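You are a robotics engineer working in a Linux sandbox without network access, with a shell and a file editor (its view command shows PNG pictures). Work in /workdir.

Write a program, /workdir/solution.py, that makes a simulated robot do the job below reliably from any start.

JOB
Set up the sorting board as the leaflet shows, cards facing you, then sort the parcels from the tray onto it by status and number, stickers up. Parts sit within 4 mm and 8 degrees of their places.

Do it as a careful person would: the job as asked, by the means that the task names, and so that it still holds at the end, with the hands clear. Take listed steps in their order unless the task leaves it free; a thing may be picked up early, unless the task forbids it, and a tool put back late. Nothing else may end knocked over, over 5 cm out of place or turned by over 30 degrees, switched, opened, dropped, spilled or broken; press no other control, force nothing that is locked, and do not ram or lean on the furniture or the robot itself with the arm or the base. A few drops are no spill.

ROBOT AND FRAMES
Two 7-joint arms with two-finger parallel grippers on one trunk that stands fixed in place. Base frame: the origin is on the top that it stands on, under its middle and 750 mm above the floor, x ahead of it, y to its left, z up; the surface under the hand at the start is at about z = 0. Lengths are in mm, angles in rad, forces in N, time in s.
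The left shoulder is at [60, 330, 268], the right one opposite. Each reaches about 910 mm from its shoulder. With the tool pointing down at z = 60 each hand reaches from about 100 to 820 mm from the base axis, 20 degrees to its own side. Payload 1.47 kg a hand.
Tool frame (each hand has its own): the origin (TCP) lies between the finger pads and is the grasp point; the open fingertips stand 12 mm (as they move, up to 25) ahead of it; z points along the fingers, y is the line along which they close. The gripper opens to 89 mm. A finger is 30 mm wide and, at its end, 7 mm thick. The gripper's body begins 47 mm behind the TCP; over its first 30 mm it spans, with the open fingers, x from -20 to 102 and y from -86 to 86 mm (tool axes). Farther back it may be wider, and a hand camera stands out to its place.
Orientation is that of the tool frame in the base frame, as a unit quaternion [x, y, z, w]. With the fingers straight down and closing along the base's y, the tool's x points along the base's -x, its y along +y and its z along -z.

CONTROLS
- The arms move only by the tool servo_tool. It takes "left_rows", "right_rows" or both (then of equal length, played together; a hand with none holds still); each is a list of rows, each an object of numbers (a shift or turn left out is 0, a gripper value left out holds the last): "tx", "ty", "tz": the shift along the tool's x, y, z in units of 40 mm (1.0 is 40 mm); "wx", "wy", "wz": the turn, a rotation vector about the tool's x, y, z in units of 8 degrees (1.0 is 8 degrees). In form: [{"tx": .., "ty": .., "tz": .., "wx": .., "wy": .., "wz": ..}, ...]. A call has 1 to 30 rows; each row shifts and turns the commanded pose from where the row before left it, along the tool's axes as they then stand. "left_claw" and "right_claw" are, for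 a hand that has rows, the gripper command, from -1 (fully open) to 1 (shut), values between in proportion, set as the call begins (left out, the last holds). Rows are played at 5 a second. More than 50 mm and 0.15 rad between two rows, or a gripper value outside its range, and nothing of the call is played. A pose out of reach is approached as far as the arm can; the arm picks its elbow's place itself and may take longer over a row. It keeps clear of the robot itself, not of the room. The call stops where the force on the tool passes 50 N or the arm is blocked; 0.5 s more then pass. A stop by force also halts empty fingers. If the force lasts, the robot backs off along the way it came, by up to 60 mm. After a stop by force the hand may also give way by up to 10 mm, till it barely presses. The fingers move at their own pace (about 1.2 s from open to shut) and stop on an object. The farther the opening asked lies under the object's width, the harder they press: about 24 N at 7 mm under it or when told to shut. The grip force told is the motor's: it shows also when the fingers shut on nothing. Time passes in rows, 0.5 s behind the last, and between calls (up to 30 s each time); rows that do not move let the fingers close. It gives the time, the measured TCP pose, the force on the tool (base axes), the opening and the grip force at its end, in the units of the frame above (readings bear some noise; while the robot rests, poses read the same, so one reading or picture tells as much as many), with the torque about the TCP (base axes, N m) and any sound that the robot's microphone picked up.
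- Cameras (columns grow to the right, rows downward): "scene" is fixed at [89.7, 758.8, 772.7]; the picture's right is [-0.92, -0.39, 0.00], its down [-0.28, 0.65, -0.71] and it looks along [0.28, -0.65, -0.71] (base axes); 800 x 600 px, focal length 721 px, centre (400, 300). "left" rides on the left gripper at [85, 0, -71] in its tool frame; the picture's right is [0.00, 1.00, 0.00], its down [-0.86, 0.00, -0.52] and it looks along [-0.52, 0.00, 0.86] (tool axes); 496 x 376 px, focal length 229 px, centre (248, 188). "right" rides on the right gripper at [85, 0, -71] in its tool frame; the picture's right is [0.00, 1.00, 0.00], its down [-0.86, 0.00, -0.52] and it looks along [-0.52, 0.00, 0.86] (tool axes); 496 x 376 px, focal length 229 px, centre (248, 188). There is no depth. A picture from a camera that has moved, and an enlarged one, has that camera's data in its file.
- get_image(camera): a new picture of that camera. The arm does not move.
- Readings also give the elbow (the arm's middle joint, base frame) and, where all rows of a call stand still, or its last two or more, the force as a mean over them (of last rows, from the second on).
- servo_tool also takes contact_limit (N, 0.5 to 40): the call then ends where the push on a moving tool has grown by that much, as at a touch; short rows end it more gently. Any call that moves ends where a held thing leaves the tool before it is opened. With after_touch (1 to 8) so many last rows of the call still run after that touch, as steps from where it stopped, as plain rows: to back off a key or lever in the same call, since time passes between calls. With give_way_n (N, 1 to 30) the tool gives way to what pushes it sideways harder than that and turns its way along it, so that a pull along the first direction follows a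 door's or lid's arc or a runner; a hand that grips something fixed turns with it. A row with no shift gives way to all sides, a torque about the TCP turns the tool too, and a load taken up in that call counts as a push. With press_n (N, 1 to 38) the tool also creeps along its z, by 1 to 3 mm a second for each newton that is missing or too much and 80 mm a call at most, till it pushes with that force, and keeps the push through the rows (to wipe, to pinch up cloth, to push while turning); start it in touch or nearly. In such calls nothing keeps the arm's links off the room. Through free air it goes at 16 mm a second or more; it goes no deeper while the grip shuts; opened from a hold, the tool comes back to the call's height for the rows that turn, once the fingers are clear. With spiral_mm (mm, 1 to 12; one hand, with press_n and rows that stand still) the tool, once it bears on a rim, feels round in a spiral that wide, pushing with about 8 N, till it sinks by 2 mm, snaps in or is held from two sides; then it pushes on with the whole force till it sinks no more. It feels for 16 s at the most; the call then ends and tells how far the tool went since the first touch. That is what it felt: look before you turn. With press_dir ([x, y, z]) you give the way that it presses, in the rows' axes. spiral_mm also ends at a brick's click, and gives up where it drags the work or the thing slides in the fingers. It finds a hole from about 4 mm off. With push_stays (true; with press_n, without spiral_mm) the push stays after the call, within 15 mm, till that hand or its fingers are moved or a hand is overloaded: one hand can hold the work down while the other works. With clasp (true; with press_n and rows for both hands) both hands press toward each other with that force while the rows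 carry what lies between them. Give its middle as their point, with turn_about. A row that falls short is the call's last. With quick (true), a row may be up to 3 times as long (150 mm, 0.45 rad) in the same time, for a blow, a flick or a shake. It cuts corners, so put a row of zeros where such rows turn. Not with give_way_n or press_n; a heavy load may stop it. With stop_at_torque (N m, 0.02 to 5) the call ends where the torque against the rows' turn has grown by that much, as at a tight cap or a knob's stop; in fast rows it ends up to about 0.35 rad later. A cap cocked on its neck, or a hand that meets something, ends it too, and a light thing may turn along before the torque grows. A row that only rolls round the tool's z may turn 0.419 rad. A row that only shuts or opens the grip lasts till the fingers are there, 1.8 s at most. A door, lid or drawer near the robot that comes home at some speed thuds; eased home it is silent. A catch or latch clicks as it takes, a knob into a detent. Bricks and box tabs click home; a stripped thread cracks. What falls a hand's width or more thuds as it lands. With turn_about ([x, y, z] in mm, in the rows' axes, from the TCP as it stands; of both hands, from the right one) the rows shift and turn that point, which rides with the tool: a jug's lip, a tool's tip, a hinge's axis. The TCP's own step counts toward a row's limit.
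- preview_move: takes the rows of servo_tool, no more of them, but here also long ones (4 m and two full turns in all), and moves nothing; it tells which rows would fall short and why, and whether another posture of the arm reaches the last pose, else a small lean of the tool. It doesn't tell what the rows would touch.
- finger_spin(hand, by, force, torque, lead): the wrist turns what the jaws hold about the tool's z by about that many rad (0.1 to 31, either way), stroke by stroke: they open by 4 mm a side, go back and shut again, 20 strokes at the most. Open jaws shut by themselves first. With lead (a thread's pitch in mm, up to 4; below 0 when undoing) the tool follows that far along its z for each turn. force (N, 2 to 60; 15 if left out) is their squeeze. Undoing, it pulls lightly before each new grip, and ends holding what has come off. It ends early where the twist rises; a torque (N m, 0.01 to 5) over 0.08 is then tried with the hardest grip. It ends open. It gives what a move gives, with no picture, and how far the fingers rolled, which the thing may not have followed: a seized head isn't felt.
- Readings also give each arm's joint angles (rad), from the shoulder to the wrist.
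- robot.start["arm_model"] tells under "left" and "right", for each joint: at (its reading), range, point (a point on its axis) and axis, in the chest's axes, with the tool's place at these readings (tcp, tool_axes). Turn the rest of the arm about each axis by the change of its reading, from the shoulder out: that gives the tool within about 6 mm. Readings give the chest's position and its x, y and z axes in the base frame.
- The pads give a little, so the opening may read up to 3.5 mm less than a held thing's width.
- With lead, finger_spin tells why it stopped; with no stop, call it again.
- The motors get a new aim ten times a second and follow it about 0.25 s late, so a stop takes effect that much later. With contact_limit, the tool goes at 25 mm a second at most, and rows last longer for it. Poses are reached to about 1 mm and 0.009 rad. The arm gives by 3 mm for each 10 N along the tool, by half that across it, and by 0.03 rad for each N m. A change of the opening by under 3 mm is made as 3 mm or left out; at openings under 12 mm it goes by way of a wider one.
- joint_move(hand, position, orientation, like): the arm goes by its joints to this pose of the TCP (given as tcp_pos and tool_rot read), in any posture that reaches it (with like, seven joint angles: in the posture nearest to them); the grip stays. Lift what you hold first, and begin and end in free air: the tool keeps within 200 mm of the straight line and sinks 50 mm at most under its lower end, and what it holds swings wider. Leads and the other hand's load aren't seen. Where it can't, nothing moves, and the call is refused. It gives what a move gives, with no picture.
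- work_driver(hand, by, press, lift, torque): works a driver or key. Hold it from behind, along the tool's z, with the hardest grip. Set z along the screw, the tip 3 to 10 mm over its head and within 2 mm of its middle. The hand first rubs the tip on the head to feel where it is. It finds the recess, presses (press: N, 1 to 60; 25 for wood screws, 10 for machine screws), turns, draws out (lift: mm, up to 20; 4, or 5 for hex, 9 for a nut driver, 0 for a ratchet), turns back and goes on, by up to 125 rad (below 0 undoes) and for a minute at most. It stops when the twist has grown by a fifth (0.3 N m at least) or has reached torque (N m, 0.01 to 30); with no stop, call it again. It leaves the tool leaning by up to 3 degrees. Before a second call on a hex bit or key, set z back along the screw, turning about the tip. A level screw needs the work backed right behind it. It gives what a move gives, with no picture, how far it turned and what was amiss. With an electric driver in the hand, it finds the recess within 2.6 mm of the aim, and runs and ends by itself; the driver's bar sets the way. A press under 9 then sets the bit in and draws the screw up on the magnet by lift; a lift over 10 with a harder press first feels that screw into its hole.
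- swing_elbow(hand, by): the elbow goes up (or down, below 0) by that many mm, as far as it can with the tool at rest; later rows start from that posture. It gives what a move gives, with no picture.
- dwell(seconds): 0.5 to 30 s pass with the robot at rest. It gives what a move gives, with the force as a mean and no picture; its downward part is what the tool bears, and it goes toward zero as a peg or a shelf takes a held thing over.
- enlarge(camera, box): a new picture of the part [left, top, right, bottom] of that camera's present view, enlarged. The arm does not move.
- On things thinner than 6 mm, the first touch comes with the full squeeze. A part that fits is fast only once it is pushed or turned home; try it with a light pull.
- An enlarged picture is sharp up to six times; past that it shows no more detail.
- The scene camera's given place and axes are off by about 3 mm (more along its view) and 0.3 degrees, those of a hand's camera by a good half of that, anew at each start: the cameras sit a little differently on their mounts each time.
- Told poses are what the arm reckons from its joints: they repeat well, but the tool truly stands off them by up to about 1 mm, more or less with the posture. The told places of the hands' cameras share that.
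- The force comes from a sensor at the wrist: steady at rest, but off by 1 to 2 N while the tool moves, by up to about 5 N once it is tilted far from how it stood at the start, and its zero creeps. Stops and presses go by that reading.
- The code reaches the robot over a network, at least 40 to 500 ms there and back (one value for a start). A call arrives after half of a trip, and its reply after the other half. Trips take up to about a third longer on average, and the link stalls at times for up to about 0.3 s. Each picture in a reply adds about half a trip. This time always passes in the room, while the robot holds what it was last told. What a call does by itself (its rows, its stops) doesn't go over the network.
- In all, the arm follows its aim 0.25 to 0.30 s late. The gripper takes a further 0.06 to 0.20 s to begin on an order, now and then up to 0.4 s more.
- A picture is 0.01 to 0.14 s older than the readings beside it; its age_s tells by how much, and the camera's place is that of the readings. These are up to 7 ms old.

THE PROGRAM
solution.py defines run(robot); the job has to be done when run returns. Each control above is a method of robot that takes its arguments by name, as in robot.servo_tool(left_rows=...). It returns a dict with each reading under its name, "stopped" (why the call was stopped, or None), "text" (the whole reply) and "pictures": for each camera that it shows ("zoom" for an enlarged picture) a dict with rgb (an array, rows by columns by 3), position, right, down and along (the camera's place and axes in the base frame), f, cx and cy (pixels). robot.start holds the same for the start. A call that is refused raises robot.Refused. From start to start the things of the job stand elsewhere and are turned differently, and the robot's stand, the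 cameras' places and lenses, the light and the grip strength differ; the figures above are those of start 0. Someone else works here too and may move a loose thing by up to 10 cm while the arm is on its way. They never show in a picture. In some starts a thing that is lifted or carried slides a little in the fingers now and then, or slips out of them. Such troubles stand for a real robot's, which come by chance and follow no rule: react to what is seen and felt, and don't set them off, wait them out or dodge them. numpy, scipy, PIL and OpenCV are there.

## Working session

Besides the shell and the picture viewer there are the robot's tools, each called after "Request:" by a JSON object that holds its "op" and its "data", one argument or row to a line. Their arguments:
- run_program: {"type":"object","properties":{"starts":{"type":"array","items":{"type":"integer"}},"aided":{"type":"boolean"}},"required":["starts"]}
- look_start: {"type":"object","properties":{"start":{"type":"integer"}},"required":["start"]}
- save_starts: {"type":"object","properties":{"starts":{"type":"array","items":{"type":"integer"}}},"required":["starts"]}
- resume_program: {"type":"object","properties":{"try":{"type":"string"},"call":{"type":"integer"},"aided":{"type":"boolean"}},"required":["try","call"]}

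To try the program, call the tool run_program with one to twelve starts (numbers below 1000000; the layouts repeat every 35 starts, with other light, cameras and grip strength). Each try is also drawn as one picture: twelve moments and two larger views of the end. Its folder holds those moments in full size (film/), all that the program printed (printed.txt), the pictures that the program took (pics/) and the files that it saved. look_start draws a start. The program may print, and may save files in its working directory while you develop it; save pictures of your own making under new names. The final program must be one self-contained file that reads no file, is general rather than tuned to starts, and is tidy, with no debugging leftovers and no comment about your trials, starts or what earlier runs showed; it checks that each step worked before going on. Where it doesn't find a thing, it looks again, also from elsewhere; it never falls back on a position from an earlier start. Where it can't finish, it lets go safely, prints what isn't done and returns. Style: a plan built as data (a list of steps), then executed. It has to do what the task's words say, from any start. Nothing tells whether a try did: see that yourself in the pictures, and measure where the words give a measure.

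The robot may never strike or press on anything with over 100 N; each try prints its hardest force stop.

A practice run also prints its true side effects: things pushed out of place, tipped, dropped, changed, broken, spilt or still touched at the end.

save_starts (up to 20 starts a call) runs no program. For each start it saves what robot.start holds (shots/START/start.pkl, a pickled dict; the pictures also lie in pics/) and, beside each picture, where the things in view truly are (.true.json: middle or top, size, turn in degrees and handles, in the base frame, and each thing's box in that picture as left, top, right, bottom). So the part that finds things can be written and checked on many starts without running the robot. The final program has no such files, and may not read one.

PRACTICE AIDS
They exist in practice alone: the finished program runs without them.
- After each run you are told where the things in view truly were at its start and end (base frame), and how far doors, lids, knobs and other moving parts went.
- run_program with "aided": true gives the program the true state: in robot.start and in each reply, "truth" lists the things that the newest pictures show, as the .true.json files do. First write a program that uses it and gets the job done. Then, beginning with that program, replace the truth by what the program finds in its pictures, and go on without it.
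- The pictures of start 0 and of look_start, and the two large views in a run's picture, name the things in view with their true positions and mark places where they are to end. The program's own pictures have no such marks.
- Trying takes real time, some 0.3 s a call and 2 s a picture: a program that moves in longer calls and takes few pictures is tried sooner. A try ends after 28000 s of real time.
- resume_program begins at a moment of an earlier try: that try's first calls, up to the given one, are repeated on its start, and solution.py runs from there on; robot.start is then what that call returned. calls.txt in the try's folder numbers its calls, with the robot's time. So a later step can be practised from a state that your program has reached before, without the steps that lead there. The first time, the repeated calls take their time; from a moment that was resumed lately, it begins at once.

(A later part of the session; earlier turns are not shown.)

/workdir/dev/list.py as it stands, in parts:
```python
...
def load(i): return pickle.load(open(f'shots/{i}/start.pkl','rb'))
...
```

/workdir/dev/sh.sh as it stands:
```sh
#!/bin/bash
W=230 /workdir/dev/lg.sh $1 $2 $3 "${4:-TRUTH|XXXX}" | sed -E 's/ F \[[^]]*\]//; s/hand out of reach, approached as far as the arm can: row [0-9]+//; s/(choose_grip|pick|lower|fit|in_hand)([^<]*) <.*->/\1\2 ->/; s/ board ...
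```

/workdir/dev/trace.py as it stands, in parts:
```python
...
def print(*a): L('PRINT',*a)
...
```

```bash
cd /workdir; cat dev/src/60_job*
```

```text
# ---------------------------------------------------------------- the plan

@dataclass(eq=False)
class Step:
    """Put this part at this place, which is the middle of its underside in the board's frame."""
    label: str
    part: Part
    place: np.ndarray
    can_wait: bool = False


def make_plan():
    """The leaflet's steps in its order: dividers, cards, then the parcels lane by lane."""
    lanes = list(zip(STATUSES, (3, 3, 3, 2), LANE_Y))
    plan = [Step(f"divider {index + 1}", Divider(), frame(DIVIDER_X, y, MAT_Z)) for index, y in enumerate(DIVIDER_Y)]
    plan += [Step(f"{colour} card", Card(colour), frame(CARD_X, y, MAT_Z, yaw=90)) for colour, _, y in lanes]
    plan += [Step(f"{colour} parcel {row + 1}", Parcel(colour, row + 1), frame(ROW_X[row], y, MAT_Z), can_wait=True)
             for colour, count, y in lanes for row in range(count)]
    return plan


# ---------------------------------------------------------------- carrying it out

SURVEY_Z, REST_Z = 480.0, 360.0
CLEAR_Z = 105.0
FINGER_REACH = 30.0
MEETING = frame(350, 0, 220)
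UNSEATED = 8.0
AIMED_FOR, ALLOWED = 2.8, 3.6
ATTEMPTS, ROUNDS = 8, 3
STATIONS = np.array(list(product((410, 560), range(-480, 481, 160))))


class Job:
    def __init__(self, robot, plan):
        self.robot, self.plan = robot, plan
        self.left, self.right = self.arms = Arm(robot, "left"), Arm(robot, "right")
        self.arm = self.left
        self.board = frame(400, np.clip((self.left.pose[1, 3] + self.right.pose[1, 3]) / 2, -190, 0))
        self.placed = {}
        self.grips_tried = Counter()
        self.first_seen = {}
        self.last_seen = {}
        self.vain_searches = 0
        self.step = None
        self.held = None

    def use(self, arm):
        """Makes this the working arm; the other one gets out of its way."""
        if arm is not self.arm:
            self.park(self.arm)
            self.arm = arm

    def park(self, arm):
        """Takes an arm to its own side, but not beyond the tray or the rack, with its shoulder out of the way."""
        y = np.clip(arm.sign * 450, self.board[1, 3] - 560, self.board[1, 3] + 560)
        arm.swing_to(frame(350, y, REST_Z), shoulder_in=1.0)

    def look_down_on(self, x, y, z=SURVEY_Z, pitch=-16):
        views = [eye(x, y, z, pitch + change) for change in (0, -8, 8, -15, 15)]
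        self.arm.swing_to(min(views, key=self.arm.strain))
        return self.arm.panorama()

    def surveys(self, hint):
        """Views of the table from above, from the likeliest place outward."""
        stations = STATIONS + (0, self.board[1, 3])
        first = np.clip(hint, stations.min(0), stations.max(0))
        for x, y in [first] + sorted(stations, key=lambda station: np.linalg.norm(station - first)):
            if self.arm.sign * y < -150:
                self.use(self.left if y > 0 else self.right)
            yield self.look_down_on(x, y)

    def side_views(self, spot):
        """Slanting views of a spot from all round as far as there is room; other ones after a search in vain."""
        for yaw in (140, 90, 30, -30, -90, -140):
            x, y, _ = apply(frame(*spot, yaw=yaw + 35 * self.vain_searches), (230, 0, 0))
            x, y = np.clip(x, 290, 620), np.clip(y, self.board[1, 3] - 620, self.board[1, 3] + 620)
            hand = eye(x, y, 400, (x - spot[0]) / 16 - 22)
            self.use(min(self.arms, key=lambda arm: arm.strain(hand) + 5 * (arm is not self.arm)))
            self.arm.swing_to(hand)
            yield self.arm.look_at(apply(frame(*spot, 40), list(product((-130, 130), (-150, 150), [0]))))

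    def board_guesses(self, view):
        """Where the board may be, judging by its print or by a parcel that is on it."""
        yield search_board(view)
        for step, pose in self.placed.items():
            if isinstance(step.part, Parcel):
                yield from (upright(seen @ inverse(pose)) for seen in self.sightings(step.part, view, view.origin))

    def find_board(self):
        for view in self.surveys(self.board[:2, 3]):
            for guess in self.board_guesses(view):
                if guess is not None and (self.track_board(view, guess, in_each_part=12) or self.track_board(
                        self.look_down_on(max(guess[0, 3], 370), guess[1, 3]), guess, in_each_part=12)):
                    return
        raise Trouble("the board isn't to be seen")

    def track_board(self, view, guess, least=18, in_each_part=0):
        """Brings the board's pose up to date, if a view shows enough lines near a guess, also by lane and by row."""
        parts = [step.part.marks.moved(pose, every=2 if isinstance(step.part, Divider) else 4)
                 for step, pose in self.placed.items() if not isinstance(step.part, Card)]
        guesses = [at_height(guess, 0) @ frame(x) for x in (0, -5, 5)]
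        board, sightings = best_fit(view, guesses, [PRINT] + parts, (3.0, 1.0), FLAT_ON_TABLE)
        ahead, behind, left, right = support(sightings)
        xs, ys, _ = Lines.join([sighting.lines for sighting in sightings]).points.T
        counts = [(np.abs(xs - x) < 42).sum() for x in ROW_X] + [(np.abs(ys - y) < 42).sum() for y in LANE_Y]
        if min(ahead + behind, left + right) < least or min(counts) < in_each_part:
            return False
        self.board = upright(at_height(board, 0))
        return True

    def calibrate(self, arm):
        self.use(arm)
        self.find_board()
        views = []
        for z, turn in ((210, 0), (210, 70), (125, 70), (125, 0), (125, -70), (210, -70)):
            spot = frame(*self.board[:2, 3], z)
            self.use(arm)
            arm.travel(spot @ frame(yaw=arm.bearing(spot) + turn), CLEAR_Z + FINGER_REACH)
            views.append(arm.look())
        mount, self.board = camera_mount(views, self.board)
        arm.mount, arm.balance = arm.mount @ mount, arm.balance * white_balance(views[0], self.board)

    def clear_arms(self):
        for arm in 2 * sorted(self.arms, key=lambda arm: -arm.sign * arm.pose[1, 3]):
            self.park(arm)

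    def sightings(self, part, view, near):
        """The poses at which a view shows the part, nearest first."""
        taken = [self.board @ pose for step, pose in self.placed.items() if step.part is not part]
        for rough in sorted(part.spot(view), key=lambda pose: np.linalg.norm(pose[:2, 3] - near[:2])):
            if all(gap(rough, pose)[0] > 15 for pose in taken):
                pose = part.recognise(self.arm.look_at(part.corners(rough, 20)), rough)
                if pose is not None:
                    yield pose

    def find(self, part):
        """The part in the guise in which it is seen, upright or not, and its pose."""
        lost, is_parcel = self.step in self.last_seen, isinstance(part, Parcel)
        near = self.last_seen.get(self.step, self.board[:2, 3])
        views = self.surveys(near if lost else (400, near[1] + (400 if is_parcel else -340)))
        guises = [part, Tumbled(part) if is_parcel else Fallen(part)]
        if lost and not is_parcel:
            guises.reverse()
        if isinstance(part, Card):
            guises.append(Cocked(part))

        def search(views):
            for view, guise in ((view, guise) for view in views for guise in guises):
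                doubtful = isinstance(guise, (Card, Askew)) or lost and is_parcel
                for pose in self.sightings(guise, view, near):
                    if not doubtful or self.is_solid(guise, pose):
                        return guise, pose
            return None

        found = None
        if lost and not isinstance(part, Divider):
            close_by, kept = tee(chain(islice(views, 1), self.side_views(near)))
            found = search(close_by)
            if found is None and is_parcel:
                found = Bare.search(part, list(kept), near, self.obstacles())
        found = found or search(views)
        if found is None:
            self.vain_searches += 1
            raise Trouble(f"no {part.name} is to be seen")
        self.first_seen.setdefault(part, found[1])
        self.last_seen.setdefault(self.step, found[1][:2, 3])
        return found

    def is_solid(self, part, pose):
        """Whether a step to the side leaves the part at its pose; a drawing in the leaflet or a misread tilt moves."""
        arm, before = self.arm, self.arm.pose
        asides = [frame(*by * upright(pose)[:3, 0]) @ before for by in (-90, 90)]
        arm.move(min(asides, key=lambda aside: arm.strain(aside) + 0.01 * abs(aside[1, 3] - pose[1, 3])), settle=2)
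        again = part.recognise(arm.look_at(part.corners(pose, 20)), pose)
        if again is not None and np.less(gap(again, pose), (7, 9)).all():
            return True
        arm.move(before, settle=2)
        return False

    def obstacles(self):
        """The board and what is on it, each with its pose."""
        things = [(slab, slab.place) for slab in SLABS] + [(step.part, pose) for step, pose in self.placed.items()]
        return [(thing, self.board @ pose) for thing, pose in things]

    def obstacles_around(self, part, pose):
        """The same, and the loose parts that are to be seen beside this one."""
        view, column = self.look_down_on(*pose[:2, 3]), at_height(upright(pose), CLEAR_Z)
        return self.obstacles() + [(step.part, seen) for step in self.plan if step not in self.placed
                                   for seen in step.part.spot(view) if part.distances(column, seen[:3, 3]) > 8]

    def choose_grip(self, step, pose, obstacles):
        """The least effort, and the arm, the hand's pose on the part and the part's way round that it takes.

        A grip that has failed again and again counts as more effort, so that another gets its turn.
        """
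        part, options = step.part, []
        for arm, yaw, lean, turn in product(self.arms, part.headings, part.leans, part.symmetries):
            grip = frame(yaw=yaw) @ part.grip(pose, lean)
            hands = [pose @ grip, self.board @ step.place @ frame(yaw=turn) @ part.at_rest @ grip]
            strain = max(arm.strain(frame(z=z) @ hand) for hand in hands for z in (0, 90))
            twist = max(abs(arm.twist(hand)) for hand in hands)
            effort = strain + 0.3 * abs(lean) + 0.02 * twist + 2 * (arm is not self.arm)
            points = apply(hands[0], hand_points(part.opening))
            effort += sum((thing.distances(at, points) < 2).sum() for thing, at in obstacles)
            way = step, arm, yaw, lean
            options.append((way, (effort + 5 * (self.grips_tried[way] // 2), arm, grip, turn)))
        way, choice = min(options, key=lambda option: option[1][0])
        self.grips_tried[way] += 1
        return choice

    def holds(self, part):
        least, most = part.held_widths
        return least < self.arm.reading("gripper_width") < most and self.arm.reading("finger_force") > 1.5

    def pick(self, part, pose, grip):
        """Takes hold of the part, and tells where it then is."""
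        arm = self.arm
        arm.travel(pose @ frame(z=60) @ grip, CLEAR_Z + FINGER_REACH)
        pose = part.pinpoint(arm.look_at(part.corners(pose, 20)), pose)
        if pose is None:
            raise Trouble(f"the {part.name} isn't where it was")
        if isinstance(part, Parcel):
            on_board = (np.abs(inverse(self.board) @ pose)[:2, 3] < BOARD_HALF).all()
            part.height = min(part.height, pose[2, 3] - (MAT_Z if on_board else TRAY_Z))
        if part.is_hemmed_in(pose @ grip, self.obstacles()):
            self.make_room(part, pose, grip)
            raise Trouble(f"the {part.name} lay where it couldn't be gripped")
        arm.set_fingers(part.opening)
        arm.move_exactly(pose @ frame(z=part.approach) @ grip, within=1.8)
        if arm.move(pose @ grip, step=part.pace, touch=6):
            if gap(arm.pose, pose @ grip)[0] > part.leeway:
                if part.slides:
                    self.make_room(part, pose, grip)
                raise Trouble("the fingers met something")
            arm.move(arm.pose @ frame(z=tip_length(part.width) - tip_length(part.opening)))
        arm.set_fingers(part.shut)
        if not self.holds(part):
            raise Trouble(f"the fingers missed the {part.name}")
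        self.held = inverse(arm.pose) @ pose
        if isinstance(part, Parcel):
            part.width = min(part.width, arm.reading("gripper_width"))
            part.opening = part.width + part.release
        return pose

    def make_room(self, part, pose, grip):
        """Slides a part, with the fingertips on its top, to where it lies flat and the fingers have room."""
        def effort(arm, hand):
            return arm.strain(hand) + 0.02 * abs(arm.twist(hand)) + 5 * (arm is not self.arm)

        hands = [upright(pose) @ frame(z=tip_length(0), yaw=yaw) for yaw in (0, 180)]
        arm, pressing = min(product(self.arms, hands), key=lambda way: effort(*way))
        self.use(arm)
        shift = part.way_out(pose, grip, self.obstacles_around(part, pose))
        shares = 0, 0, 0, 0, 1 + part.overshoot / np.linalg.norm(shift), 1
        arm.set_fingers(22)
        arm.travel(pressing @ frame(z=50), CLEAR_Z + FINGER_REACH)
        if abs(self.lower(pressing, 8)) < 6 + tilt_of(pose) / 2:
            arm.move(*[frame(*share * shift) @ arm.pose for share in shares], step=2.5, press_n=part.drag_force)

    def measure_held(self, part):
        arm = self.arm
        self.last_seen[self.step] = (arm.pose @ self.held)[:2, 3]
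        held = part.in_hand(arm.look_at(part.corners(arm.pose @ self.held, 12)), arm.pose, self.held)
        if not self.holds(part):
            raise Trouble(f"the {part.name} has left the fingers")
        if held is not None:
            self.held = held

    def lower(self, seat, start):
        """Feels its way down to the hand pose `seat`, from this far above, and tells how far short it stops."""
        arm = self.arm
        if not arm.move(frame(z=start) @ seat, step=5, touch=6):
            arm.move(frame(z=-7) @ seat, step=1.5, touch=4)
        return arm.pose[2, 3] - seat[2, 3]

    def hover(self, part, pose):
        """Carries the held part to above this pose, clear of all that is on the board."""
        self.arm.rise((at_height(self.arm.pose @ self.held, CLEAR_Z + part.height) @ inverse(self.held))[2, 3], step=20)
        self.arm.cross(at_height(pose, CLEAR_Z + part.height) @ inverse(self.held), step=20)

    def set_down(self, step, turn):
        """Brings the held part home to its place, as the height at which it stops confirms."""
        arm, part = self.arm, step.part

        def seat(x=0.0, y=0.0, z=0.0):
            return self.board @ step.place @ frame(x, y, z + part.height, turn) @ inverse(self.held)

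        for x, y in part.nudges:
            for lookout in (seat(*part.lookout), self.board @ frame(60, yaw=yaw_of(inverse(self.board) @ seat()))):
                self.hover(part, upright(lookout @ self.held))
                if self.track_board(arm.look(), self.board, least=12):
                    break
            else:
                raise Trouble("the board isn't where it was")
            self.hover(part, seat() @ self.held)
            self.measure_held(part)
            arm.move_exactly(seat(x, y, 62), within=1.8)
            if self.lower(seat(x, y), 9 if isinstance(part, Parcel) else 23) < UNSEATED:
                return
            if isinstance(part, Divider):
                self.gauge(seat(0, 9, RAIL_Z - MAT_Z))
        raise Trouble(f"the {part.name} doesn't go down into its place")

    def gauge(self, on_rails):
        """Levels a divider on top of the rails, which also shows how far it has slid down in the fingers."""
        arm = self.arm
        arm.travel(frame(z=50) @ on_rails, on_rails[2, 3] + 50, step=20)
        if arm.move(frame(z=-7) @ on_rails, step=2, touch=11):
            self.held = frame(z=on_rails[2, 3] - arm.pose[2, 3]) @ self.held

    def put_back(self, part, pose):
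        self.hover(part, pose)
        self.measure_held(part)
        self.lower(pose @ inverse(self.held), 23)

    def let_go(self, part):
        arm = self.arm
        if arm.reading("gripper_width") < part.held_widths[1]:
            arm.set_fingers(arm.reading("gripper_width") + part.release)
        if self.held is not None:
            self.last_seen[self.step], self.held = (arm.pose @ self.held)[:2, 3], None
        arm.rise(CLEAR_Z + FINGER_REACH, step=20)
        arm.set_fingers(FULL_OPENING)

    def hand_over(self, fallen):
        """Has the other hand take a fallen plate by its top edge, whichever that is; tells whether it did."""
        giver, plate = self.arm, fallen.plate
        taker = self.left if giver is self.right else self.right
        giver.rise(MEETING[2, 3], step=20)
        for turn in (0, 180):
            offered = MEETING @ frame(roll=-45 * giver.sign) @ frame(z=fallen.height / 2, yaw=turn)
            giver.move(offered @ inverse(self.held), step=20)
            self.measure_held(fallen)
            top = MEETING @ frame(roll=-45 * taker.sign) @ frame(z=plate.height / 2, yaw=turn + 180 - yaw_of(self.held))
            self.arm = taker
            try:
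                self.pick(plate, top, frame(fallen.offset, 0, -8))
            except Trouble:
                taker.back_off(plate.release, 80)
                self.use(giver)
            else:
                giver.back_off(fallen.release, 120)
                self.park(giver)
                return True
        return False

    def waiting_place(self, part):
        """Where a part can be stood, or a fallen plate laid, for a moment: in the board's frame, like a place."""
        if isinstance(part, Tumbled):
            return frame((ROW_X[1] + ROW_X[2]) / 2, LANE_Y[-1], MAT_Z, yaw=90)
        plate = part.plate if isinstance(part, Fallen) else part
        lane = min(LANE_Y, key=lambda y: abs(apply(self.board, (0, y, 0))[1]) + 0.1 * abs(y))
        if isinstance(plate, Divider):
            return frame(DIVIDER_X, lane, RAIL_Z)
        if part is plate:
            return frame(ROW_X[1], lane, MAT_Z)
        rack = np.median([pose for seen, pose in self.first_seen.items() if isinstance(seen, Divider)], axis=0)
        return inverse(self.board) @ frame(*rack[:2, 3], RACK_Z)

    def stand_up(self, lying, pose):
        """Sets a part upright on the board; a card that can be had only by its ends is laid in the open first."""
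        options, obstacles = [], self.obstacles_around(lying, pose)
        for part, at, awkward in lying.holds(pose, obstacles):
            effort, arm, grip, _ = self.choose_grip(Step(part.name, part, self.waiting_place(part)), at, obstacles)
            options.append((effort + awkward, arm, grip, part, at))
        effort, arm, grip, part, pose = min(options, key=lambda option: option[0])
        try:
            if effort > 30 and part.slides:
                self.make_room(part, pose, grip)
                raise Trouble(f"the {part.name} lay where it couldn't be gripped")
            self.use(arm)
            self.pick(part, pose, grip)
            if part.changes_hands and self.hand_over(part):
                part = part.plate
            tops = [self.board @ self.waiting_place(part) @ frame(yaw=yaw) @ part.at_rest for yaw in (0, 180)]
            self.put_back(part, min(tops, key=lambda top: abs(self.arm.twist(top @ inverse(self.held)))))
        finally:
            self.let_go(part)

    def inspect(self, step, tolerance):
        """Looks whether the step's part sits in its place, to within so many mm."""
        part, goal = step.part, step.place @ frame(z=step.part.height)
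        self.placed.pop(step, None)
        viewpoint = goal @ frame(*part.viewpoint)
        while not self.track_board(self.look_down_on(*(self.board @ viewpoint)[:2, 3], 400, -24), self.board):
            before = self.board
            self.find_board()
            if gap(before, self.board)[0] < 3:
                raise Trouble("the board can't be made out")
        pose = part.recognise(self.arm.look_at(part.corners(self.board @ goal, 20)), self.board @ goal)
        if pose is None or not part.sits(inverse(self.board @ goal) @ pose, tolerance):
            return False
        self.placed[step] = inverse(self.board) @ pose
        return True

    def put(self, step):
        self.step, part = step, step.part
        if step in self.last_seen and self.inspect(step, AIMED_FOR):
            return
        guise, pose = self.find(part)
        if guise is not part:
            self.stand_up(guise, pose)
            raise Trouble("it had fallen over")
        _, arm, grip, turn = self.choose_grip(step, pose, self.obstacles())
        self.use(arm)
        try:
            pose = self.pick(part, pose, grip)
            self.set_down(step, turn)
        except Trouble:
            if self.held is not None and self.holds(part):
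                self.put_back(part, pose)
            raise
        finally:
            self.let_go(part)
        if not self.inspect(step, AIMED_FOR):
            raise Trouble("it doesn't sit in its place")

    def persist(self, label, action, *arguments):
        """Tries an action till it goes through, and tells whether it did."""
        for _ in range(ATTEMPTS):
            try:
                action(*arguments)
                return True
            except (Trouble, self.robot.Refused) as trouble:
                print(f"{label}: {trouble}")
        return False

    @property
    def undone(self):
        return [step for step in self.plan if step not in self.placed]

    def work_through(self):
        """Takes the open steps in order, then checks all that is on the board; tells whether it got that far."""
        if not all(self.persist(step.label, self.put, step) or step.can_wait for step in self.undone):
            return False
        return all(self.persist(step.label, self.inspect, step, ALLOWED) for step in list(self.placed))

    def execute(self):
        preparations = [("making room", self.clear_arms)]
        preparations += [(f"{arm.side} camera", self.calibrate, arm) for arm in self.arms]
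        going = all(self.persist(*item) for item in preparations)
        for _ in range(ROUNDS):
            going = going and self.undone and self.work_through()
        self.persist("clearing the hands", self.clear_arms)
        print("Not done: " + ", ".join(step.label for step in self.undone) if self.undone else "Done.")


def run(robot):
    Job(robot, make_plan()).execute()
```

```bash
cd /workdir; cat dev/trace.py dev/drop.py dev/k.py dev/lg.sh dev/res.py dev/r.py; ls runs | tail -30
```

```text
# ======== dev harness
import time as _time, traceback as _tb, builtins as _bi
np.set_printoptions(suppress=True,precision=2,linewidth=200)
_log=None; _T=[0,0,0]; _truth={}; _R={}
def L(*a):
    _log.write(f'[{_T[0]:.0f}s c{_T[1]} p{_T[2]}] '+' '.join(S(x) for x in a)+'\n'); _log.flush()
def S(x):
    if isinstance(x,np.ndarray) and x.shape==(4,4):
        return '<'+' '.join(f'{v:.1f}' for v in [*x[:3,3],*Rotation.from_matrix(x[:3,:3]).as_euler('ZYX',degrees=True)])+'>'
    if isinstance(x,Arm): return x.side
    if isinstance(x,Step): return x.label
    if isinstance(x,Part): return x.name
    if isinstance(x,(View,Job)): return ''
    if isinstance(x,Sighting): return str(x.lines.per_side())
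    if isinstance(x,(list,tuple)): return '('+', '.join(S(v) for v in x)+')'
    if isinstance(x,float): return f'{x:.2f}'
    return str(x)
def print(*a): L('PRINT',*a)
class _Robot:
    def __init__(s,r): s.r=r; s.start=r.start; s.Refused=r.Refused; s.note(r.start)
    def note(s,rep):
        if 'truth' in rep:
            new={(t['name'],*t['centre'],t.get('yaw'),t.get('tilt'),*t['size']) for t in rep['truth']}
            for n in sorted(new,key=str):
                if n not in _truth: _truth[n]=1; L('   TRUTH',*[str(v) for v in n])
    def __getattr__(s,n):
        def f(**k):
            t0=_time.time(); s0=_T[0]
            try: rep=getattr(s.r,n)(**k)
            except s.r.Refused as e: L('REFUSED',n,e); raise
            _T[1]+=1; _T[0]=rep.get('t',_T[0]); _T[2]+=bool(rep.get('pictures'))
            a=_R.setdefault(n,[0,0,0]); a[0]+=1; a[1]+=round(_time.time()-t0,2); a[2]+=_T[0]-s0
            if n in('servo_tool','joint_move'):
                h=k.get('hand') or ('left' if 'left_rows' in k else 'right')
                p=frame(*rep[h+'_tcp_pos']); p[:3,:3]=Rotation.from_quat(rep[h+'_tool_rot']).as_matrix()
                L('      .',n[0],h[0],len(k.get(h+'_rows',[])),{a:round(b,2) for a,b in k.items() if isinstance(b,(int,float))} or '',p@FLIP,'F',np.array(rep[h+'_force']),'w',rep[h+'_gripper_width'],round(rep[h+'_finger_force']),'q',np.round([*rep[h+'_joint angles'],*np.round(rep[h+'_elbow'])],1),*[l for l in rep['text'].replace('the force on the tool changed by as much as was asked','TOUCH').split('\n') if not l.startswith(('left_','right_','t:','chest')) and 'joints allow' not in l])
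            s.note(rep); rep.pop('truth',None); return rep
        return f
def _trace(o,n,pre=False):
    f=o[n] if isinstance(o,dict) else getattr(o,n,None)
    if f is None: return
    def g(*a,**k):
        if pre: L('>>',n,*a)
        r=f(*a,**k)
        if not pre: L('  ',n,*(a[:3] if n=='choose_grip' else a),'->',r)
        return r
    if isinstance(o,dict): o[n]=g
    else: setattr(o,n,g)
for _n in ('search_board','camera_mount'): _trace(globals(),_n)
_fit=fit; _bf=best_fit; _depth=[0]
def fit(*a):
    r=_fit(*a)
    if not _depth[0]: L('   fit',a[1],'->',r)
    return r
def best_fit(*a):
    _depth[0]=1; r=_bf(*a); _depth[0]=0; L('   bfit',a[1][0],'->',r[0],r[1][0],support(r[1])); return r
_mh=Job.measure_held
def _measure_held(self,part):
    b=self.held; _mh(self,part); L('   in_hand',part,b,'->',self.held if self.held is not b else 'NONE')
Job.measure_held=_measure_held
for _n in ('find','choose_grip','pick','lower'): _trace(Job,_n)
for _n in ('put','put_back','check','stand_up','hand_over','make_room'): _trace(Job,_n,True)
_insp=Job.inspect
def _inspect(self,step,*a,**k):
    r=_insp(self,step,*a,**k); L('   inspect',step,r,inverse(step.place@frame(z=step.part.height))@self.placed[step] if step in self.placed else '','board',self.board,'sticker',getattr(step.part,'sticker','')); return r
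Job.inspect=_inspect
_run=run
def run(robot):
    global _log
    _log=open('log.txt','w'); t=_time.time(); c=_time.process_time()
    try: _run(_Robot(robot))
    except Exception: L('CRASH',_tb.format_exc()); _bi.print(_tb.format_exc()[-600:])
    L('END real',_time.time()-t,'cpu',_time.process_time()-c,_time.strftime('%H:%M:%S',_time.gmtime(t)),{k:np.round(v) for k,v in _R.items()})

# ======== drop harness
_sd=Job.set_down; _dropped=set(); _rng=[None]; _kind=[None]
def _set_down(self,step,turn):
    part,arm=step.part,self.arm
    if step in _dropped or not isinstance(part,_kind[0]): return _sd(self,step,turn)
    _dropped.add(step)
    goal=at_height(upright(self.board@step.place@frame(*part.lookout,part.height,turn)),CLEAR_Z+part.height)@inverse(self.held)
    arm.rise(goal[2,3],step=20)
    path=arm.path([goal],20); k=int(_rng[0].integers(1,len(path)))
    arm.move(path[k-1],step=20,settle=0)
    arm.move(path[min(k+2,len(path)-1)],step=20,**{arm.side+'_claw':max(-1,1-2*(arm.reading('gripper_width')+10)/89)})
    L('DROP',step)
    raise Trouble('dropped on purpose')
Job.set_down=_set_down
def _exec(self):
    _rng[0]=np.random.default_rng(int(self.left.camera.rgb.sum())+SEED); _kind[0]=KINDS[_rng[0].integers(len(KINDS))]
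    print('MODE',_kind[0].__name__)
    self.clear_arms()
    for arm in self.arms: self.persist('cal',self.calibrate,arm)
    for step in {Divider:self.plan[:5],Card:self.plan[:9],Parcel:self.plan[:5]+self.plan[9:]}[_kind[0]]:
        if not self.persist(step.label,self.put,step):
            print('FAILED',step.label)
            return
    print('Done')
Job.execute=_exec

_fi=Job.find; _misses=Counter()
def _find(self,part):
    if _misses[part]>=2: raise Trouble('skip')
    try: return _fi(self,part)
    except Trouble as t:
        _misses[part]+='to be seen' in str(t); raise
Job.find=_find
_pu=Job.put
def _put(self,step):
    if _misses[step.part]>=2: raise Trouble('skip')
    _pu(self,step)
Job.put=_put
SEED=3; KINDS=(Card,)
#!/bin/bash
# lg.sh run c0 c1 [grep -v pattern]
awk -v a=$2 -v b=$3 '{split($2,x,"c"); if (x[2]+0>=a && x[2]+0<=b) print}' runs/$1/log.txt | grep -vE "${4:-XXXX}" | sed -E "s/^\[[0-9]+s //; s/ q \[[^]]*\]//; s/  +/ /g; s/'contact_limit'/c/; s/'(left|right)_claw'/claw/; s/\((left|right) hand\): TOUCH.*/TOUCH/; s/-0\.0\b/0/g; s/\.0\b//g" | cut -c1-${W:-170}

# ======== resume harness: RES set below
def _exec(self):
    for arm,m in zip(self.arms,RES['mounts']): arm.mount=frame(*m)
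    self.board=frame(*RES['board']); self.arm=self.arms[RES['arm']]
    for i in RES['placed']: s=self.plan[i]; self.placed[s]=s.place@frame(z=s.part.height)
    if 'pre' in RES: RES['pre'](self)
    for i in RES['do']:
        if not self.persist(self.plan[i].label,self.put,self.plan[i]): break
Job.execute=_exec
_ai=Arm.__init__
def _arm_init(self,robot,side):
    if side not in robot.start.get('pictures',{}): robot.start.setdefault('pictures',{})[side]=robot.get_image(camera=side)['pictures'][side]
    robot.start.setdefault('arm_model',{s:{'point':[[60,330*g,0]]} for s,g in (('left',1),('right',-1))})
    _ai(self,robot,side)
Arm.__init__=_arm_init
RES={}
042_start3
042_start7
043_start1
043_start13
043_start4
043_start9
044_start13
044_start4
044_start6
044_start9
045_start15
045_start19
045_start2
045_start24
045_start30
045_start8
046_start11
046_start15
046_start19
046_start3
046_start30
047_start11
047_start15
047_start19
047_start3
047_start30
048_start11
048_start15
048_start19
048_start3
```

```bash
cd /workdir; grep -E "camera_mount" runs/047_start30/log.txt | cut -c1-250; W=170 dev/sh.sh 047_start30 120 200 "TRUTH|  fit" | head -110; ls runs/047_start30; cat runs/047_start30/printed.txt | tail -40
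```

```text
[35s c25 p8]    camera_mount (, , , , , ) <362.3 -93.5 0.0 1.6 0.0 0.0> -> (<0.6 -0.4 -0.7 0.0 0.1 0.1>, <363.4 -95.1 -0.0 1.6 0.0 0.0>)
[70s c48 p16]    camera_mount (, , , , , ) <362.3 -90.8 0.0 1.6 0.0 0.0> -> (<0.8 -1.3 -3.7 0.1 0.1 -0.1>, <364.8 -92.7 -0.0 1.5 0.0 0.0>)
c120 p39] . s r 8 <355.8 -427.6 134.8 3.2 -0.1 0.1> w 88.80 0
c121 p39] . s r 2 <355.3 -427.6 103 3.2 -0.1 0> w 88.80 0
c123 p40] . s r 1 {claw: 0.46} <355.1 -427.6 102.9 3.2 -0.1 0> w 23.50 0
c124 p40] . s r 2 <355.3 -428.1 81.4 3.2 0.2 0.1> w 23.50 0
c125 p40] . s r 9 {c: 6} <355.6 -428.3 43.2 3.1 0.2 0> w 23.50 0
c126 p40] . s r 1 {claw: 1} <355.8 -428.4 43.3 3.1 -0.3 -0.1> w 4.80 26
c126 p40] pick divider -> <302.5 -431.2 52.3 3.1 0 0>
c127 p40] . s r 5 <355.5 -428.4 140.7 3.1 0 -0.6> w 4.80 26
c128 p40] . s r 19 <406.3 -91.9 143.6 1.1 -0.5 0.5> w 4.80 26
c129 p41] bfit -> <365.2 -93.3 0.1 1.5 0 -0.1> [54 40 66 46] [55 41 85 65]
c130 p41] . s r 3 <405.6 -92.1 140.8 1.6 -0.3 -0.5> w 4.80 26
c131 p42] in_hand divider -> <-53.4 0 9.3 0 0 0>
c132 p42] . s r 2 <405 -92.6 112.3 1.6 0.1 0.1> w 4.80 26
c133 p42] . s r 9 {c: 6} <406.4 -92.5 73 1.6 0.1 0.1> w 4.80 27
c134 p42] . s r 21 {c: 4} <406.8 -92.4 65.7 1.1 -0.5 0> w 4.80 26 stopped in row 7 TOUCH
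c134 p42] lower -> 15.68
c135 p42] . s r 2 <406.8 -92.1 118.3 1.3 -0.3 0.1> w 4.80 27
c136 p42] . s r 3 <405.5 -83.4 117 1.5 0.3 -0.2> w 4.80 26
c137 p42] . s r 30 {c: 11} <406.2 -82.6 66 1.4 -0.8 0.3> w 4.80 26 stopped in row 30 TOUCH
c138 p42] . s r 4 <406 -82.5 139.1 1.4 -0.8 0.3> w 4.80 26
c139 p42] . s r 3 <406.1 -92.2 139.3 1.4 -0.2 -0.1> w 4.80 26
c140 p43] bfit -> <365.2 -93.1 0 1.5 0 0> [55 41 66 45] [56 43 84 64]
c141 p43] . s r 3 <406.2 -92.1 139.3 1.4 0.3 0> w 4.80 26
c142 p44] in_hand divider -> <-53.2 0 11 0 0 0>
c143 p44] . s r 2 <404.8 -92.3 109.8 1.7 -0.2 -0.1> w 4.80 26
c144 p44] . s r 9 {c: 6} <406.1 -92 71.9 1.7 -0.2 -0.1> w 4.80 26
c145 p44] . s r 22 {c: 4} <405.9 -92.3 66.3 1.4 0.2 -0.1> w 4.80 26 stopped in row 6 TOUCH
c145 p44] lower -> 18.00
c146 p44] . s r 2 <406 -91.9 115.4 1.5 0.2 0> w 4.80 26
c147 p44] . s r 3 <405.4 -83.5 115.9 1.5 0.2 0> w 4.80 26
c148 p44] . s r 30 {c: 11} <406.1 -82.5 65.9 1.3 -0.8 0.3> w 4.80 26 stopped in row 29 TOUCH
c149 p44] . s r 4 <405.7 -83.2 139.3 1.3 -0.2 0.3> w 4.80 26
c150 p44] . s r 3 <405.6 -92 139.2 1.8 -0.2 -0.1> w 4.80 27
c151 p45] bfit -> <365.2 -93.2 0.2 1.5 0 -0.1> [55 43 66 46] [56 43 84 65]
c152 p45] . s r 3 <405.8 -91.9 139.2 1.3 0.3 0> w 4.80 27
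c153 p46] in_hand divider -> <-53.2 0 11.1 0 0 0>
c154 p46] . s r 2 <404.3 -92 109.7 1.8 -0.3 -0.1> w 4.80 26
c155 p46] . s r 9 {c: 6} <403.9 -92 70.9 1.3 0.2 0> w 4.80 26
c156 p46] . s r 21 {c: 4} <403.9 -92.5 60.6 1.3 0.6 -0.2> w 4.80 26 stopped in row 9 TOUCH
c156 p46] lower -> 12.40
c157 p46] . s r 2 <402.7 -92.1 115.8 1.3 0 0.2> w 4.80 26
c158 p46] . s r 3 <405.7 -83.3 115.9 1.7 0.1 -0.2> w 4.80 26
c159 p46] . s r 30 {c: 11} <406.9 -83.2 66.9 1.7 0.6 0.1> w 4.80 26 stopped in row 28 TOUCH
c160 p46] . s r 4 <404.9 -83.7 139.3 1.1 0.2 0> w 4.80 26
c161 p46] . s r 3 <405.7 -92.1 139.3 1.8 -0.3 0> w 4.80 26
c162 p47] bfit -> <365.2 -93.2 0 1.5 0 -0.1> [55 39 65 45] [56 41 84 64]
c163 p47] . s r 3 <405.9 -92.1 140.3 1.8 0.1 0.1> w 4.80 26
c164 p48] in_hand divider -> <-52.7 0 10.1 0 0 0>
c165 p48] . s r 2 <406.4 -92.1 111.6 1.3 0.1 0> w 4.80 26
c166 p48] . s r 9 {c: 6} <407 -92.2 72.2 1.3 0.1 0> w 4.80 26
c167 p48] . s r 22 {c: 4} <407.1 -92.4 63.8 1.3 -0.3 -0.2> w 4.80 26 stopped in row 8 TOUCH
c167 p48] lower -> 14.60
c168 p48] . s r 2 <406.6 -92.1 117.5 1.4 0 0> w 4.80 26
c169 p48] . s r 3 <404.9 -83.3 116.7 1.8 0 0> w 4.80 26
c170 p48] . s r 30 {c: 11} <405.6 -83 66.8 1.6 0.5 -0.3> w 4.80 27 stopped in row 29 TOUCH
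c171 p48] . s r 4 <404.8 -83.9 139 1.6 -0.1 0.1> w 4.80 26
c172 p48] . s r 3 <405.3 -92 140.2 1.5 -0.1 -0.2> w 4.80 26
c173 p49] bfit -> <365.2 -93.3 0 1.5 0 -0.1> [54 41 66 46] [55 43 84 65]
c174 p49] . s r 3 <405.6 -92.1 139.1 1.5 0.3 0.3> w 4.80 26
c175 p50] in_hand divider -> <-53.3 0 10.2 0 0 0>
c176 p50] . s r 2 <404.4 -90.3 111.6 1.5 -0.2 -0.3> w 4.80 26
c177 p50] . s r 9 {c: 6} <405.7 -90.1 72.5 1.5 -0.2 0.2> w 4.80 26
c178 p50] . s r 22 {c: 4} <405.8 -90.1 66.9 1.5 0.5 0.2> w 4.80 26 stopped in row 6 TOUCH
c178 p50] lower -> 17.80
c179 p50] . s r 2 <405.1 -89.9 116.5 1.6 -0.1 0.1> w 4.80 26
c180 p50] . s r 3 <406.2 -84 116.5 1.5 -0.1 0.1> w 4.80 26
c181 p50] . s r 30 {c: 11} <406.2 -82.8 66.7 1.6 0.3 0.1> w 4.80 26 stopped in row 29 TOUCH
c182 p50] . s r 4 <404.9 -83.8 139.5 1.6 0.2 0.1> w 4.80 27
c183 p50] . s r 3 <406.8 -91.6 139.5 1.6 0.2 0.1> w 4.80 27
c184 p51] bfit -> <365.3 -93.1 0.2 1.5 0 0> [53 42 65 46] [54 44 83 65]
c185 p51] . s r 3 <405.2 -92.3 139.5 1 -0.2 -0.5> w 4.80 26
c186 p52] in_hand divider -> <-52.6 0 10.3 0 0 0>
c187 p52] . s r 2 <404.9 -94.2 111 1.6 -0.1 0.3> w 4.80 26
c188 p52] . s r 9 {c: 6} <405.4 -94 72 1.6 0 -0.2> w 4.80 26
c189 p52] . s r 22 {c: 4} <405.7 -93.8 49.8 1.6 0.6 -0.2> w 4.80 26 stopped in row 19 TOUCH
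c189 p52] lower -> 0.80
c190 p52] . s r 1 {claw: 0.49} <405.5 -93.8 49.8 1.6 0.1 -0.3> w 22.70 0
c191 p52] . s r 5 <405.3 -94.2 134.9 1.6 0.1 -0.2> w 22.70 0
c192 p52] . s r 1 {claw: -1} <405.4 -94.1 134.9 1.6 0.1 -0.2> w 88.80 0
c193 p52] . s r 2 <405.6 -94.8 220 1.7 -0.1 -0.1> w 88.80 0
c194 p52] . j r 0 <303.2 -93.1 300.3 0.1 -24.1 -0.1> w 88.80 0
c196 p54] bfit -> <364 -92.9 0.1 1.5 0 0> [60 46 72 72] [61 48 84 84]
c197 p55] inspect divider 3 True <-0.9 -0.1 -0.9 0.2 0 0>
c197 p55] >> put divider 4
c198 p55] . j r 0 <347.8 -433.4 389.1 0 -16 -0.1> w 88.80 0
calls.txt
film
film.png
log.txt
pics
printed.txt
solution.py
```

```bash
cd /workdir; ls shots | tr '\n' ' '; echo; python3 - <<'E'
import json,glob
for f in glob.glob('shots/30/**/*.true.json',recursive=True):
    d=json.load(open(f))
    for t in (d if isinstance(d,list) else d.get('things',d)):
        if 'board' in t['name']: print(f,t)
E
for r in runs/0{39,41}_*; do echo -n "$r: "; grep -E "^\S+ \S+ \S+ +(lower|>> put)" $r/log.txt | awk '/>> put/{n=$0; sub(/.*put +/,"",n)} /lower/{if ($NF>8) c[n]++} END{for(k in c) printf "%s:%d ", k, c[k]; print ""}'; grep camera_mount $r/log.txt | sed 's/.*-> //' | tr '\n' ' '; echo; done
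```

```text
0 1 10 11 12 13 14 15 16 17 18 19 2 20 21 22 23 24 25 26 27 28 29 3 30 31 32 33 34 35 36 4 41 46 49 5 6 7 8 9 
shots/30/pics/000_scene.true.json {'name': 'sorting board', 'centre': [364.0, -94.0, 16.0], 'size': [430.0, 320.0, 32.0], 'yaw': -88.0, 'tilt': 0, 'foot_top_z': [0.0, 32.0], 'box': [273, 156, 549, 380]}
shots/30/pics/000_right.true.json {'name': 'sorting board', 'centre': [364.0, -94.0, 16.0], 'size': [430.0, 320.0, 32.0], 'yaw': -88.0, 'tilt': 0, 'foot_top_z': [0.0, 32.0], 'box': [247, 0, 496, 190]}
shots/30/pics/000_left.true.json {'name': 'sorting board', 'centre': [364.0, -94.0, 16.0], 'size': [430.0, 320.0, 32.0], 'yaw': -88.0, 'tilt': 0, 'foot_top_z': [0.0, 32.0], 'box': [0, 0, 259, 198]}
runs/039_start140: 
(<-0.3 -0.3 1.7 0.0 -0.0 0.1>, <324.4 -97.2 0.0 -1.4 0.0 0.0>) (<-1.2 0.7 1.1 -0.0 -0.2 -0.3>, <323.6 -96.1 0.0 -1.2 0.0 0.0>) 
runs/039_start141: 
(<-0.3 2.0 -0.3 0.1 0.1 -0.1>, <356.7 -1.1 -0.0 -0.9 0.0 0.0>) (<-0.5 -0.8 -1.3 0.0 -0.0 -0.2>, <355.2 -2.2 -0.0 -0.8 0.0 0.0>) 
runs/039_start142: red card:2 
(<-0.3 0.3 -3.1 0.2 0.2 0.0>, <277.8 -0.3 -0.1 -2.7 0.0 0.0>) (<1.1 -0.5 -3.1 -0.1 -0.0 -0.1>, <275.1 0.1 -0.1 -2.6 0.0 0.0>) 
runs/039_start143: yellow card:4 divider 5:1 
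(<-0.8 0.6 -4.6 -0.0 -0.1 -0.1>, <315.5 1.9 -0.1 0.8 0.0 0.0>) (<-1.5 -1.1 1.4 -0.0 -0.2 0.0>, <317.2 1.1 0.0 1.1 0.0 0.0>) 
runs/039_start144: 
(<0.8 0.2 0.7 -0.1 -0.0 -0.0>, <358.5 9.5 0.0 0.2 0.0 0.0>) (<1.2 -0.0 2.4 0.0 0.1 0.1>, <361.3 11.0 0.0 0.3 0.0 0.0>) 
runs/039_start145: 
(<2.1 -0.7 -3.9 -0.1 -0.0 -0.1>, <368.9 5.5 -0.1 3.7 0.0 0.0>) (<0.4 1.3 -0.5 0.0 0.0 0.4>, <370.5 7.1 -0.0 3.6 0.0 0.0>) 
runs/039_start146: 
(<1.7 -0.7 -1.5 0.0 0.1 0.1>, <309.9 27.4 -0.0 90.5 0.0 0.0>) (<-0.4 1.3 0.3 -0.0 -0.1 0.1>, <309.1 27.3 -0.0 90.6 0.0 0.0>) 
runs/039_start147: blue card:4 green card:1 divider 1:1 divider 2:1 
(<0.7 -2.4 -0.6 -0.0 0.1 -0.1>, <335.4 -188.2 0.0 -0.2 0.0 0.0>) (<-3.8 1.9 0.8 0.1 -0.0 -0.2>, <337.0 -186.4 -0.0 -0.2 0.0 0.0>) 
runs/039_start148: 
(<-0.2 1.4 0.7 -0.0 -0.1 0.1>, <346.9 7.8 -0.0 1.8 0.0 0.0>) (<-1.7 0.9 -1.5 0.1 0.1 -0.1>, <349.0 7.3 -0.0 1.7 0.0 0.0>) 
runs/039_start151: blue card:2 divider 5:1 
(<0.5 -0.3 2.1 -0.0 -0.0 0.0>, <284.7 -5.9 0.0 92.3 0.0 0.0>) (<0.4 0.0 0.1 0.0 0.0 0.0>, <285.6 -3.9 -0.0 92.3 0.0 0.0>) 
runs/039_start167: 
(<-1.3 -0.3 0.4 0.1 0.0 0.1>, <323.4 55.0 0.0 -1.0 0.0 0.0>) (<-0.2 -1.8 -5.3 -0.0 -0.0 0.0>, <324.9 55.5 -0.1 -0.9 0.0 0.0>) 
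runs/039_start169: 
(<0.3 0.4 -1.7 0.0 0.1 -0.0>, <296.3 3.2 -0.0 3.2 0.0 0.0>) (<-0.2 0.4 1.2 0.1 0.1 0.0>, <298.4 2.9 0.0 3.2 0.0 0.0>) 
runs/041_start170: blue card:1 green card:1 divider 1:1 divider 3:1 
(<0.5 1.6 -5.0 0.0 0.1 0.2>, <362.3 -94.3 -0.1 1.6 0.0 0.0>) (<1.4 1.3 0.2 0.0 0.2 -0.1>, <364.7 -93.9 -0.0 1.7 0.0 0.0>) 
runs/041_start171: 
(<1.7 -0.3 -1.8 -0.1 -0.1 0.1>, <348.5 1.6 -0.0 2.6 0.0 0.0>) (<-0.5 0.4 -1.8 -0.0 -0.1 -0.1>, <347.2 1.7 -0.0 2.4 0.0 0.0>) 
runs/041_start172: blue card:1 divider 1:1 divider 2:7 divider 5:1 
(<-1.1 1.2 -1.2 0.1 0.1 -0.2>, <346.7 -98.7 -0.0 -2.3 0.0 0.0>) (<-0.7 -0.5 -0.6 -0.0 -0.1 -0.0>, <345.4 -97.4 -0.0 -2.1 0.0 0.0>) 
runs/041_start173: 
(<-1.1 0.4 0.8 -0.0 -0.1 0.1>, <354.1 2.7 0.0 -2.5 0.0 0.0>) (<0.6 -1.6 -3.0 0.0 0.0 0.1>, <352.7 1.4 -0.0 -2.3 0.0 0.0>) 
runs/041_start174: divider 4:2 
(<-0.8 -0.3 -1.2 -0.0 -0.1 -0.0>, <352.0 -39.7 -0.0 2.1 0.0 0.0>) (<1.2 0.8 1.6 -0.1 -0.0 0.1>, <353.2 -40.5 0.0 2.2 0.0 0.0>) 
runs/041_start181: 
(<0.4 1.0 0.0 -0.1 -0.0 -0.1>, <311.1 28.8 -0.0 90.6 0.0 0.0>) (<-0.8 -1.2 -1.6 -0.0 -0.1 0.0>, <309.1 28.1 -0.0 90.6 0.0 0.0>) 
runs/041_start182: 
(<-0.0 0.5 -3.0 -0.0 -0.0 0.1>, <334.5 -187.9 -0.1 -0.0 0.0 0.0>) (<1.4 -2.1 -0.2 -0.1 -0.0 0.0>, <336.6 -186.8 0.0 -0.2 0.0 0.0>) 
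runs/041_start186: green card:2 yellow card:1 red card:1 
(<-0.4 0.3 -2.3 0.0 -0.0 0.1>, <286.0 -3.3 -0.1 92.3 0.0 0.0>) (<1.1 -0.9 -3.3 0.0 0.1 0.0>, <283.9 -5.0 -0.0 92.4 0.0 0.0>) 
runs/041_start189: blue card:1 divider 2:1 divider 3:1 divider 4:2 divider 5:4 
(<-1.6 1.0 -0.5 0.2 0.1 -0.1>, <324.6 -185.6 -0.0 -1.4 0.0 0.0>) (<-0.4 0.1 -1.0 -0.1 -0.2 0.0>, <325.6 -187.7 -0.0 -1.4 0.0 0.0>) 
runs/041_start199: blue card:1 
(<1.1 -0.7 0.6 -0.1 0.0 -0.1>, <335.0 -193.6 0.0 -1.9 0.0 0.0>) (<-0.1 0.9 2.8 -0.1 -0.1 0.1>, <333.8 -194.8 0.1 -1.8 0.0 0.0>) 
runs/041_start202: 
(<-0.5 -0.2 -1.3 -0.0 -0.1 -0.1>, <324.2 55.6 -0.0 -1.1 0.0 0.0>) (<0.8 -2.2 -2.0 -0.0 0.1 -0.1>, <324.6 53.9 -0.0 -1.1 0.0 0.0>) 
runs/041_start204: 
(<-1.6 1.6 -0.1 0.1 0.1 -0.1>, <296.4 3.6 -0.0 3.2 0.0 0.0>) (<-0.7 -0.1 -0.9 0.0 0.0 0.0>, <297.4 3.2 -0.0 3.2 0.0 0.0>) 
```

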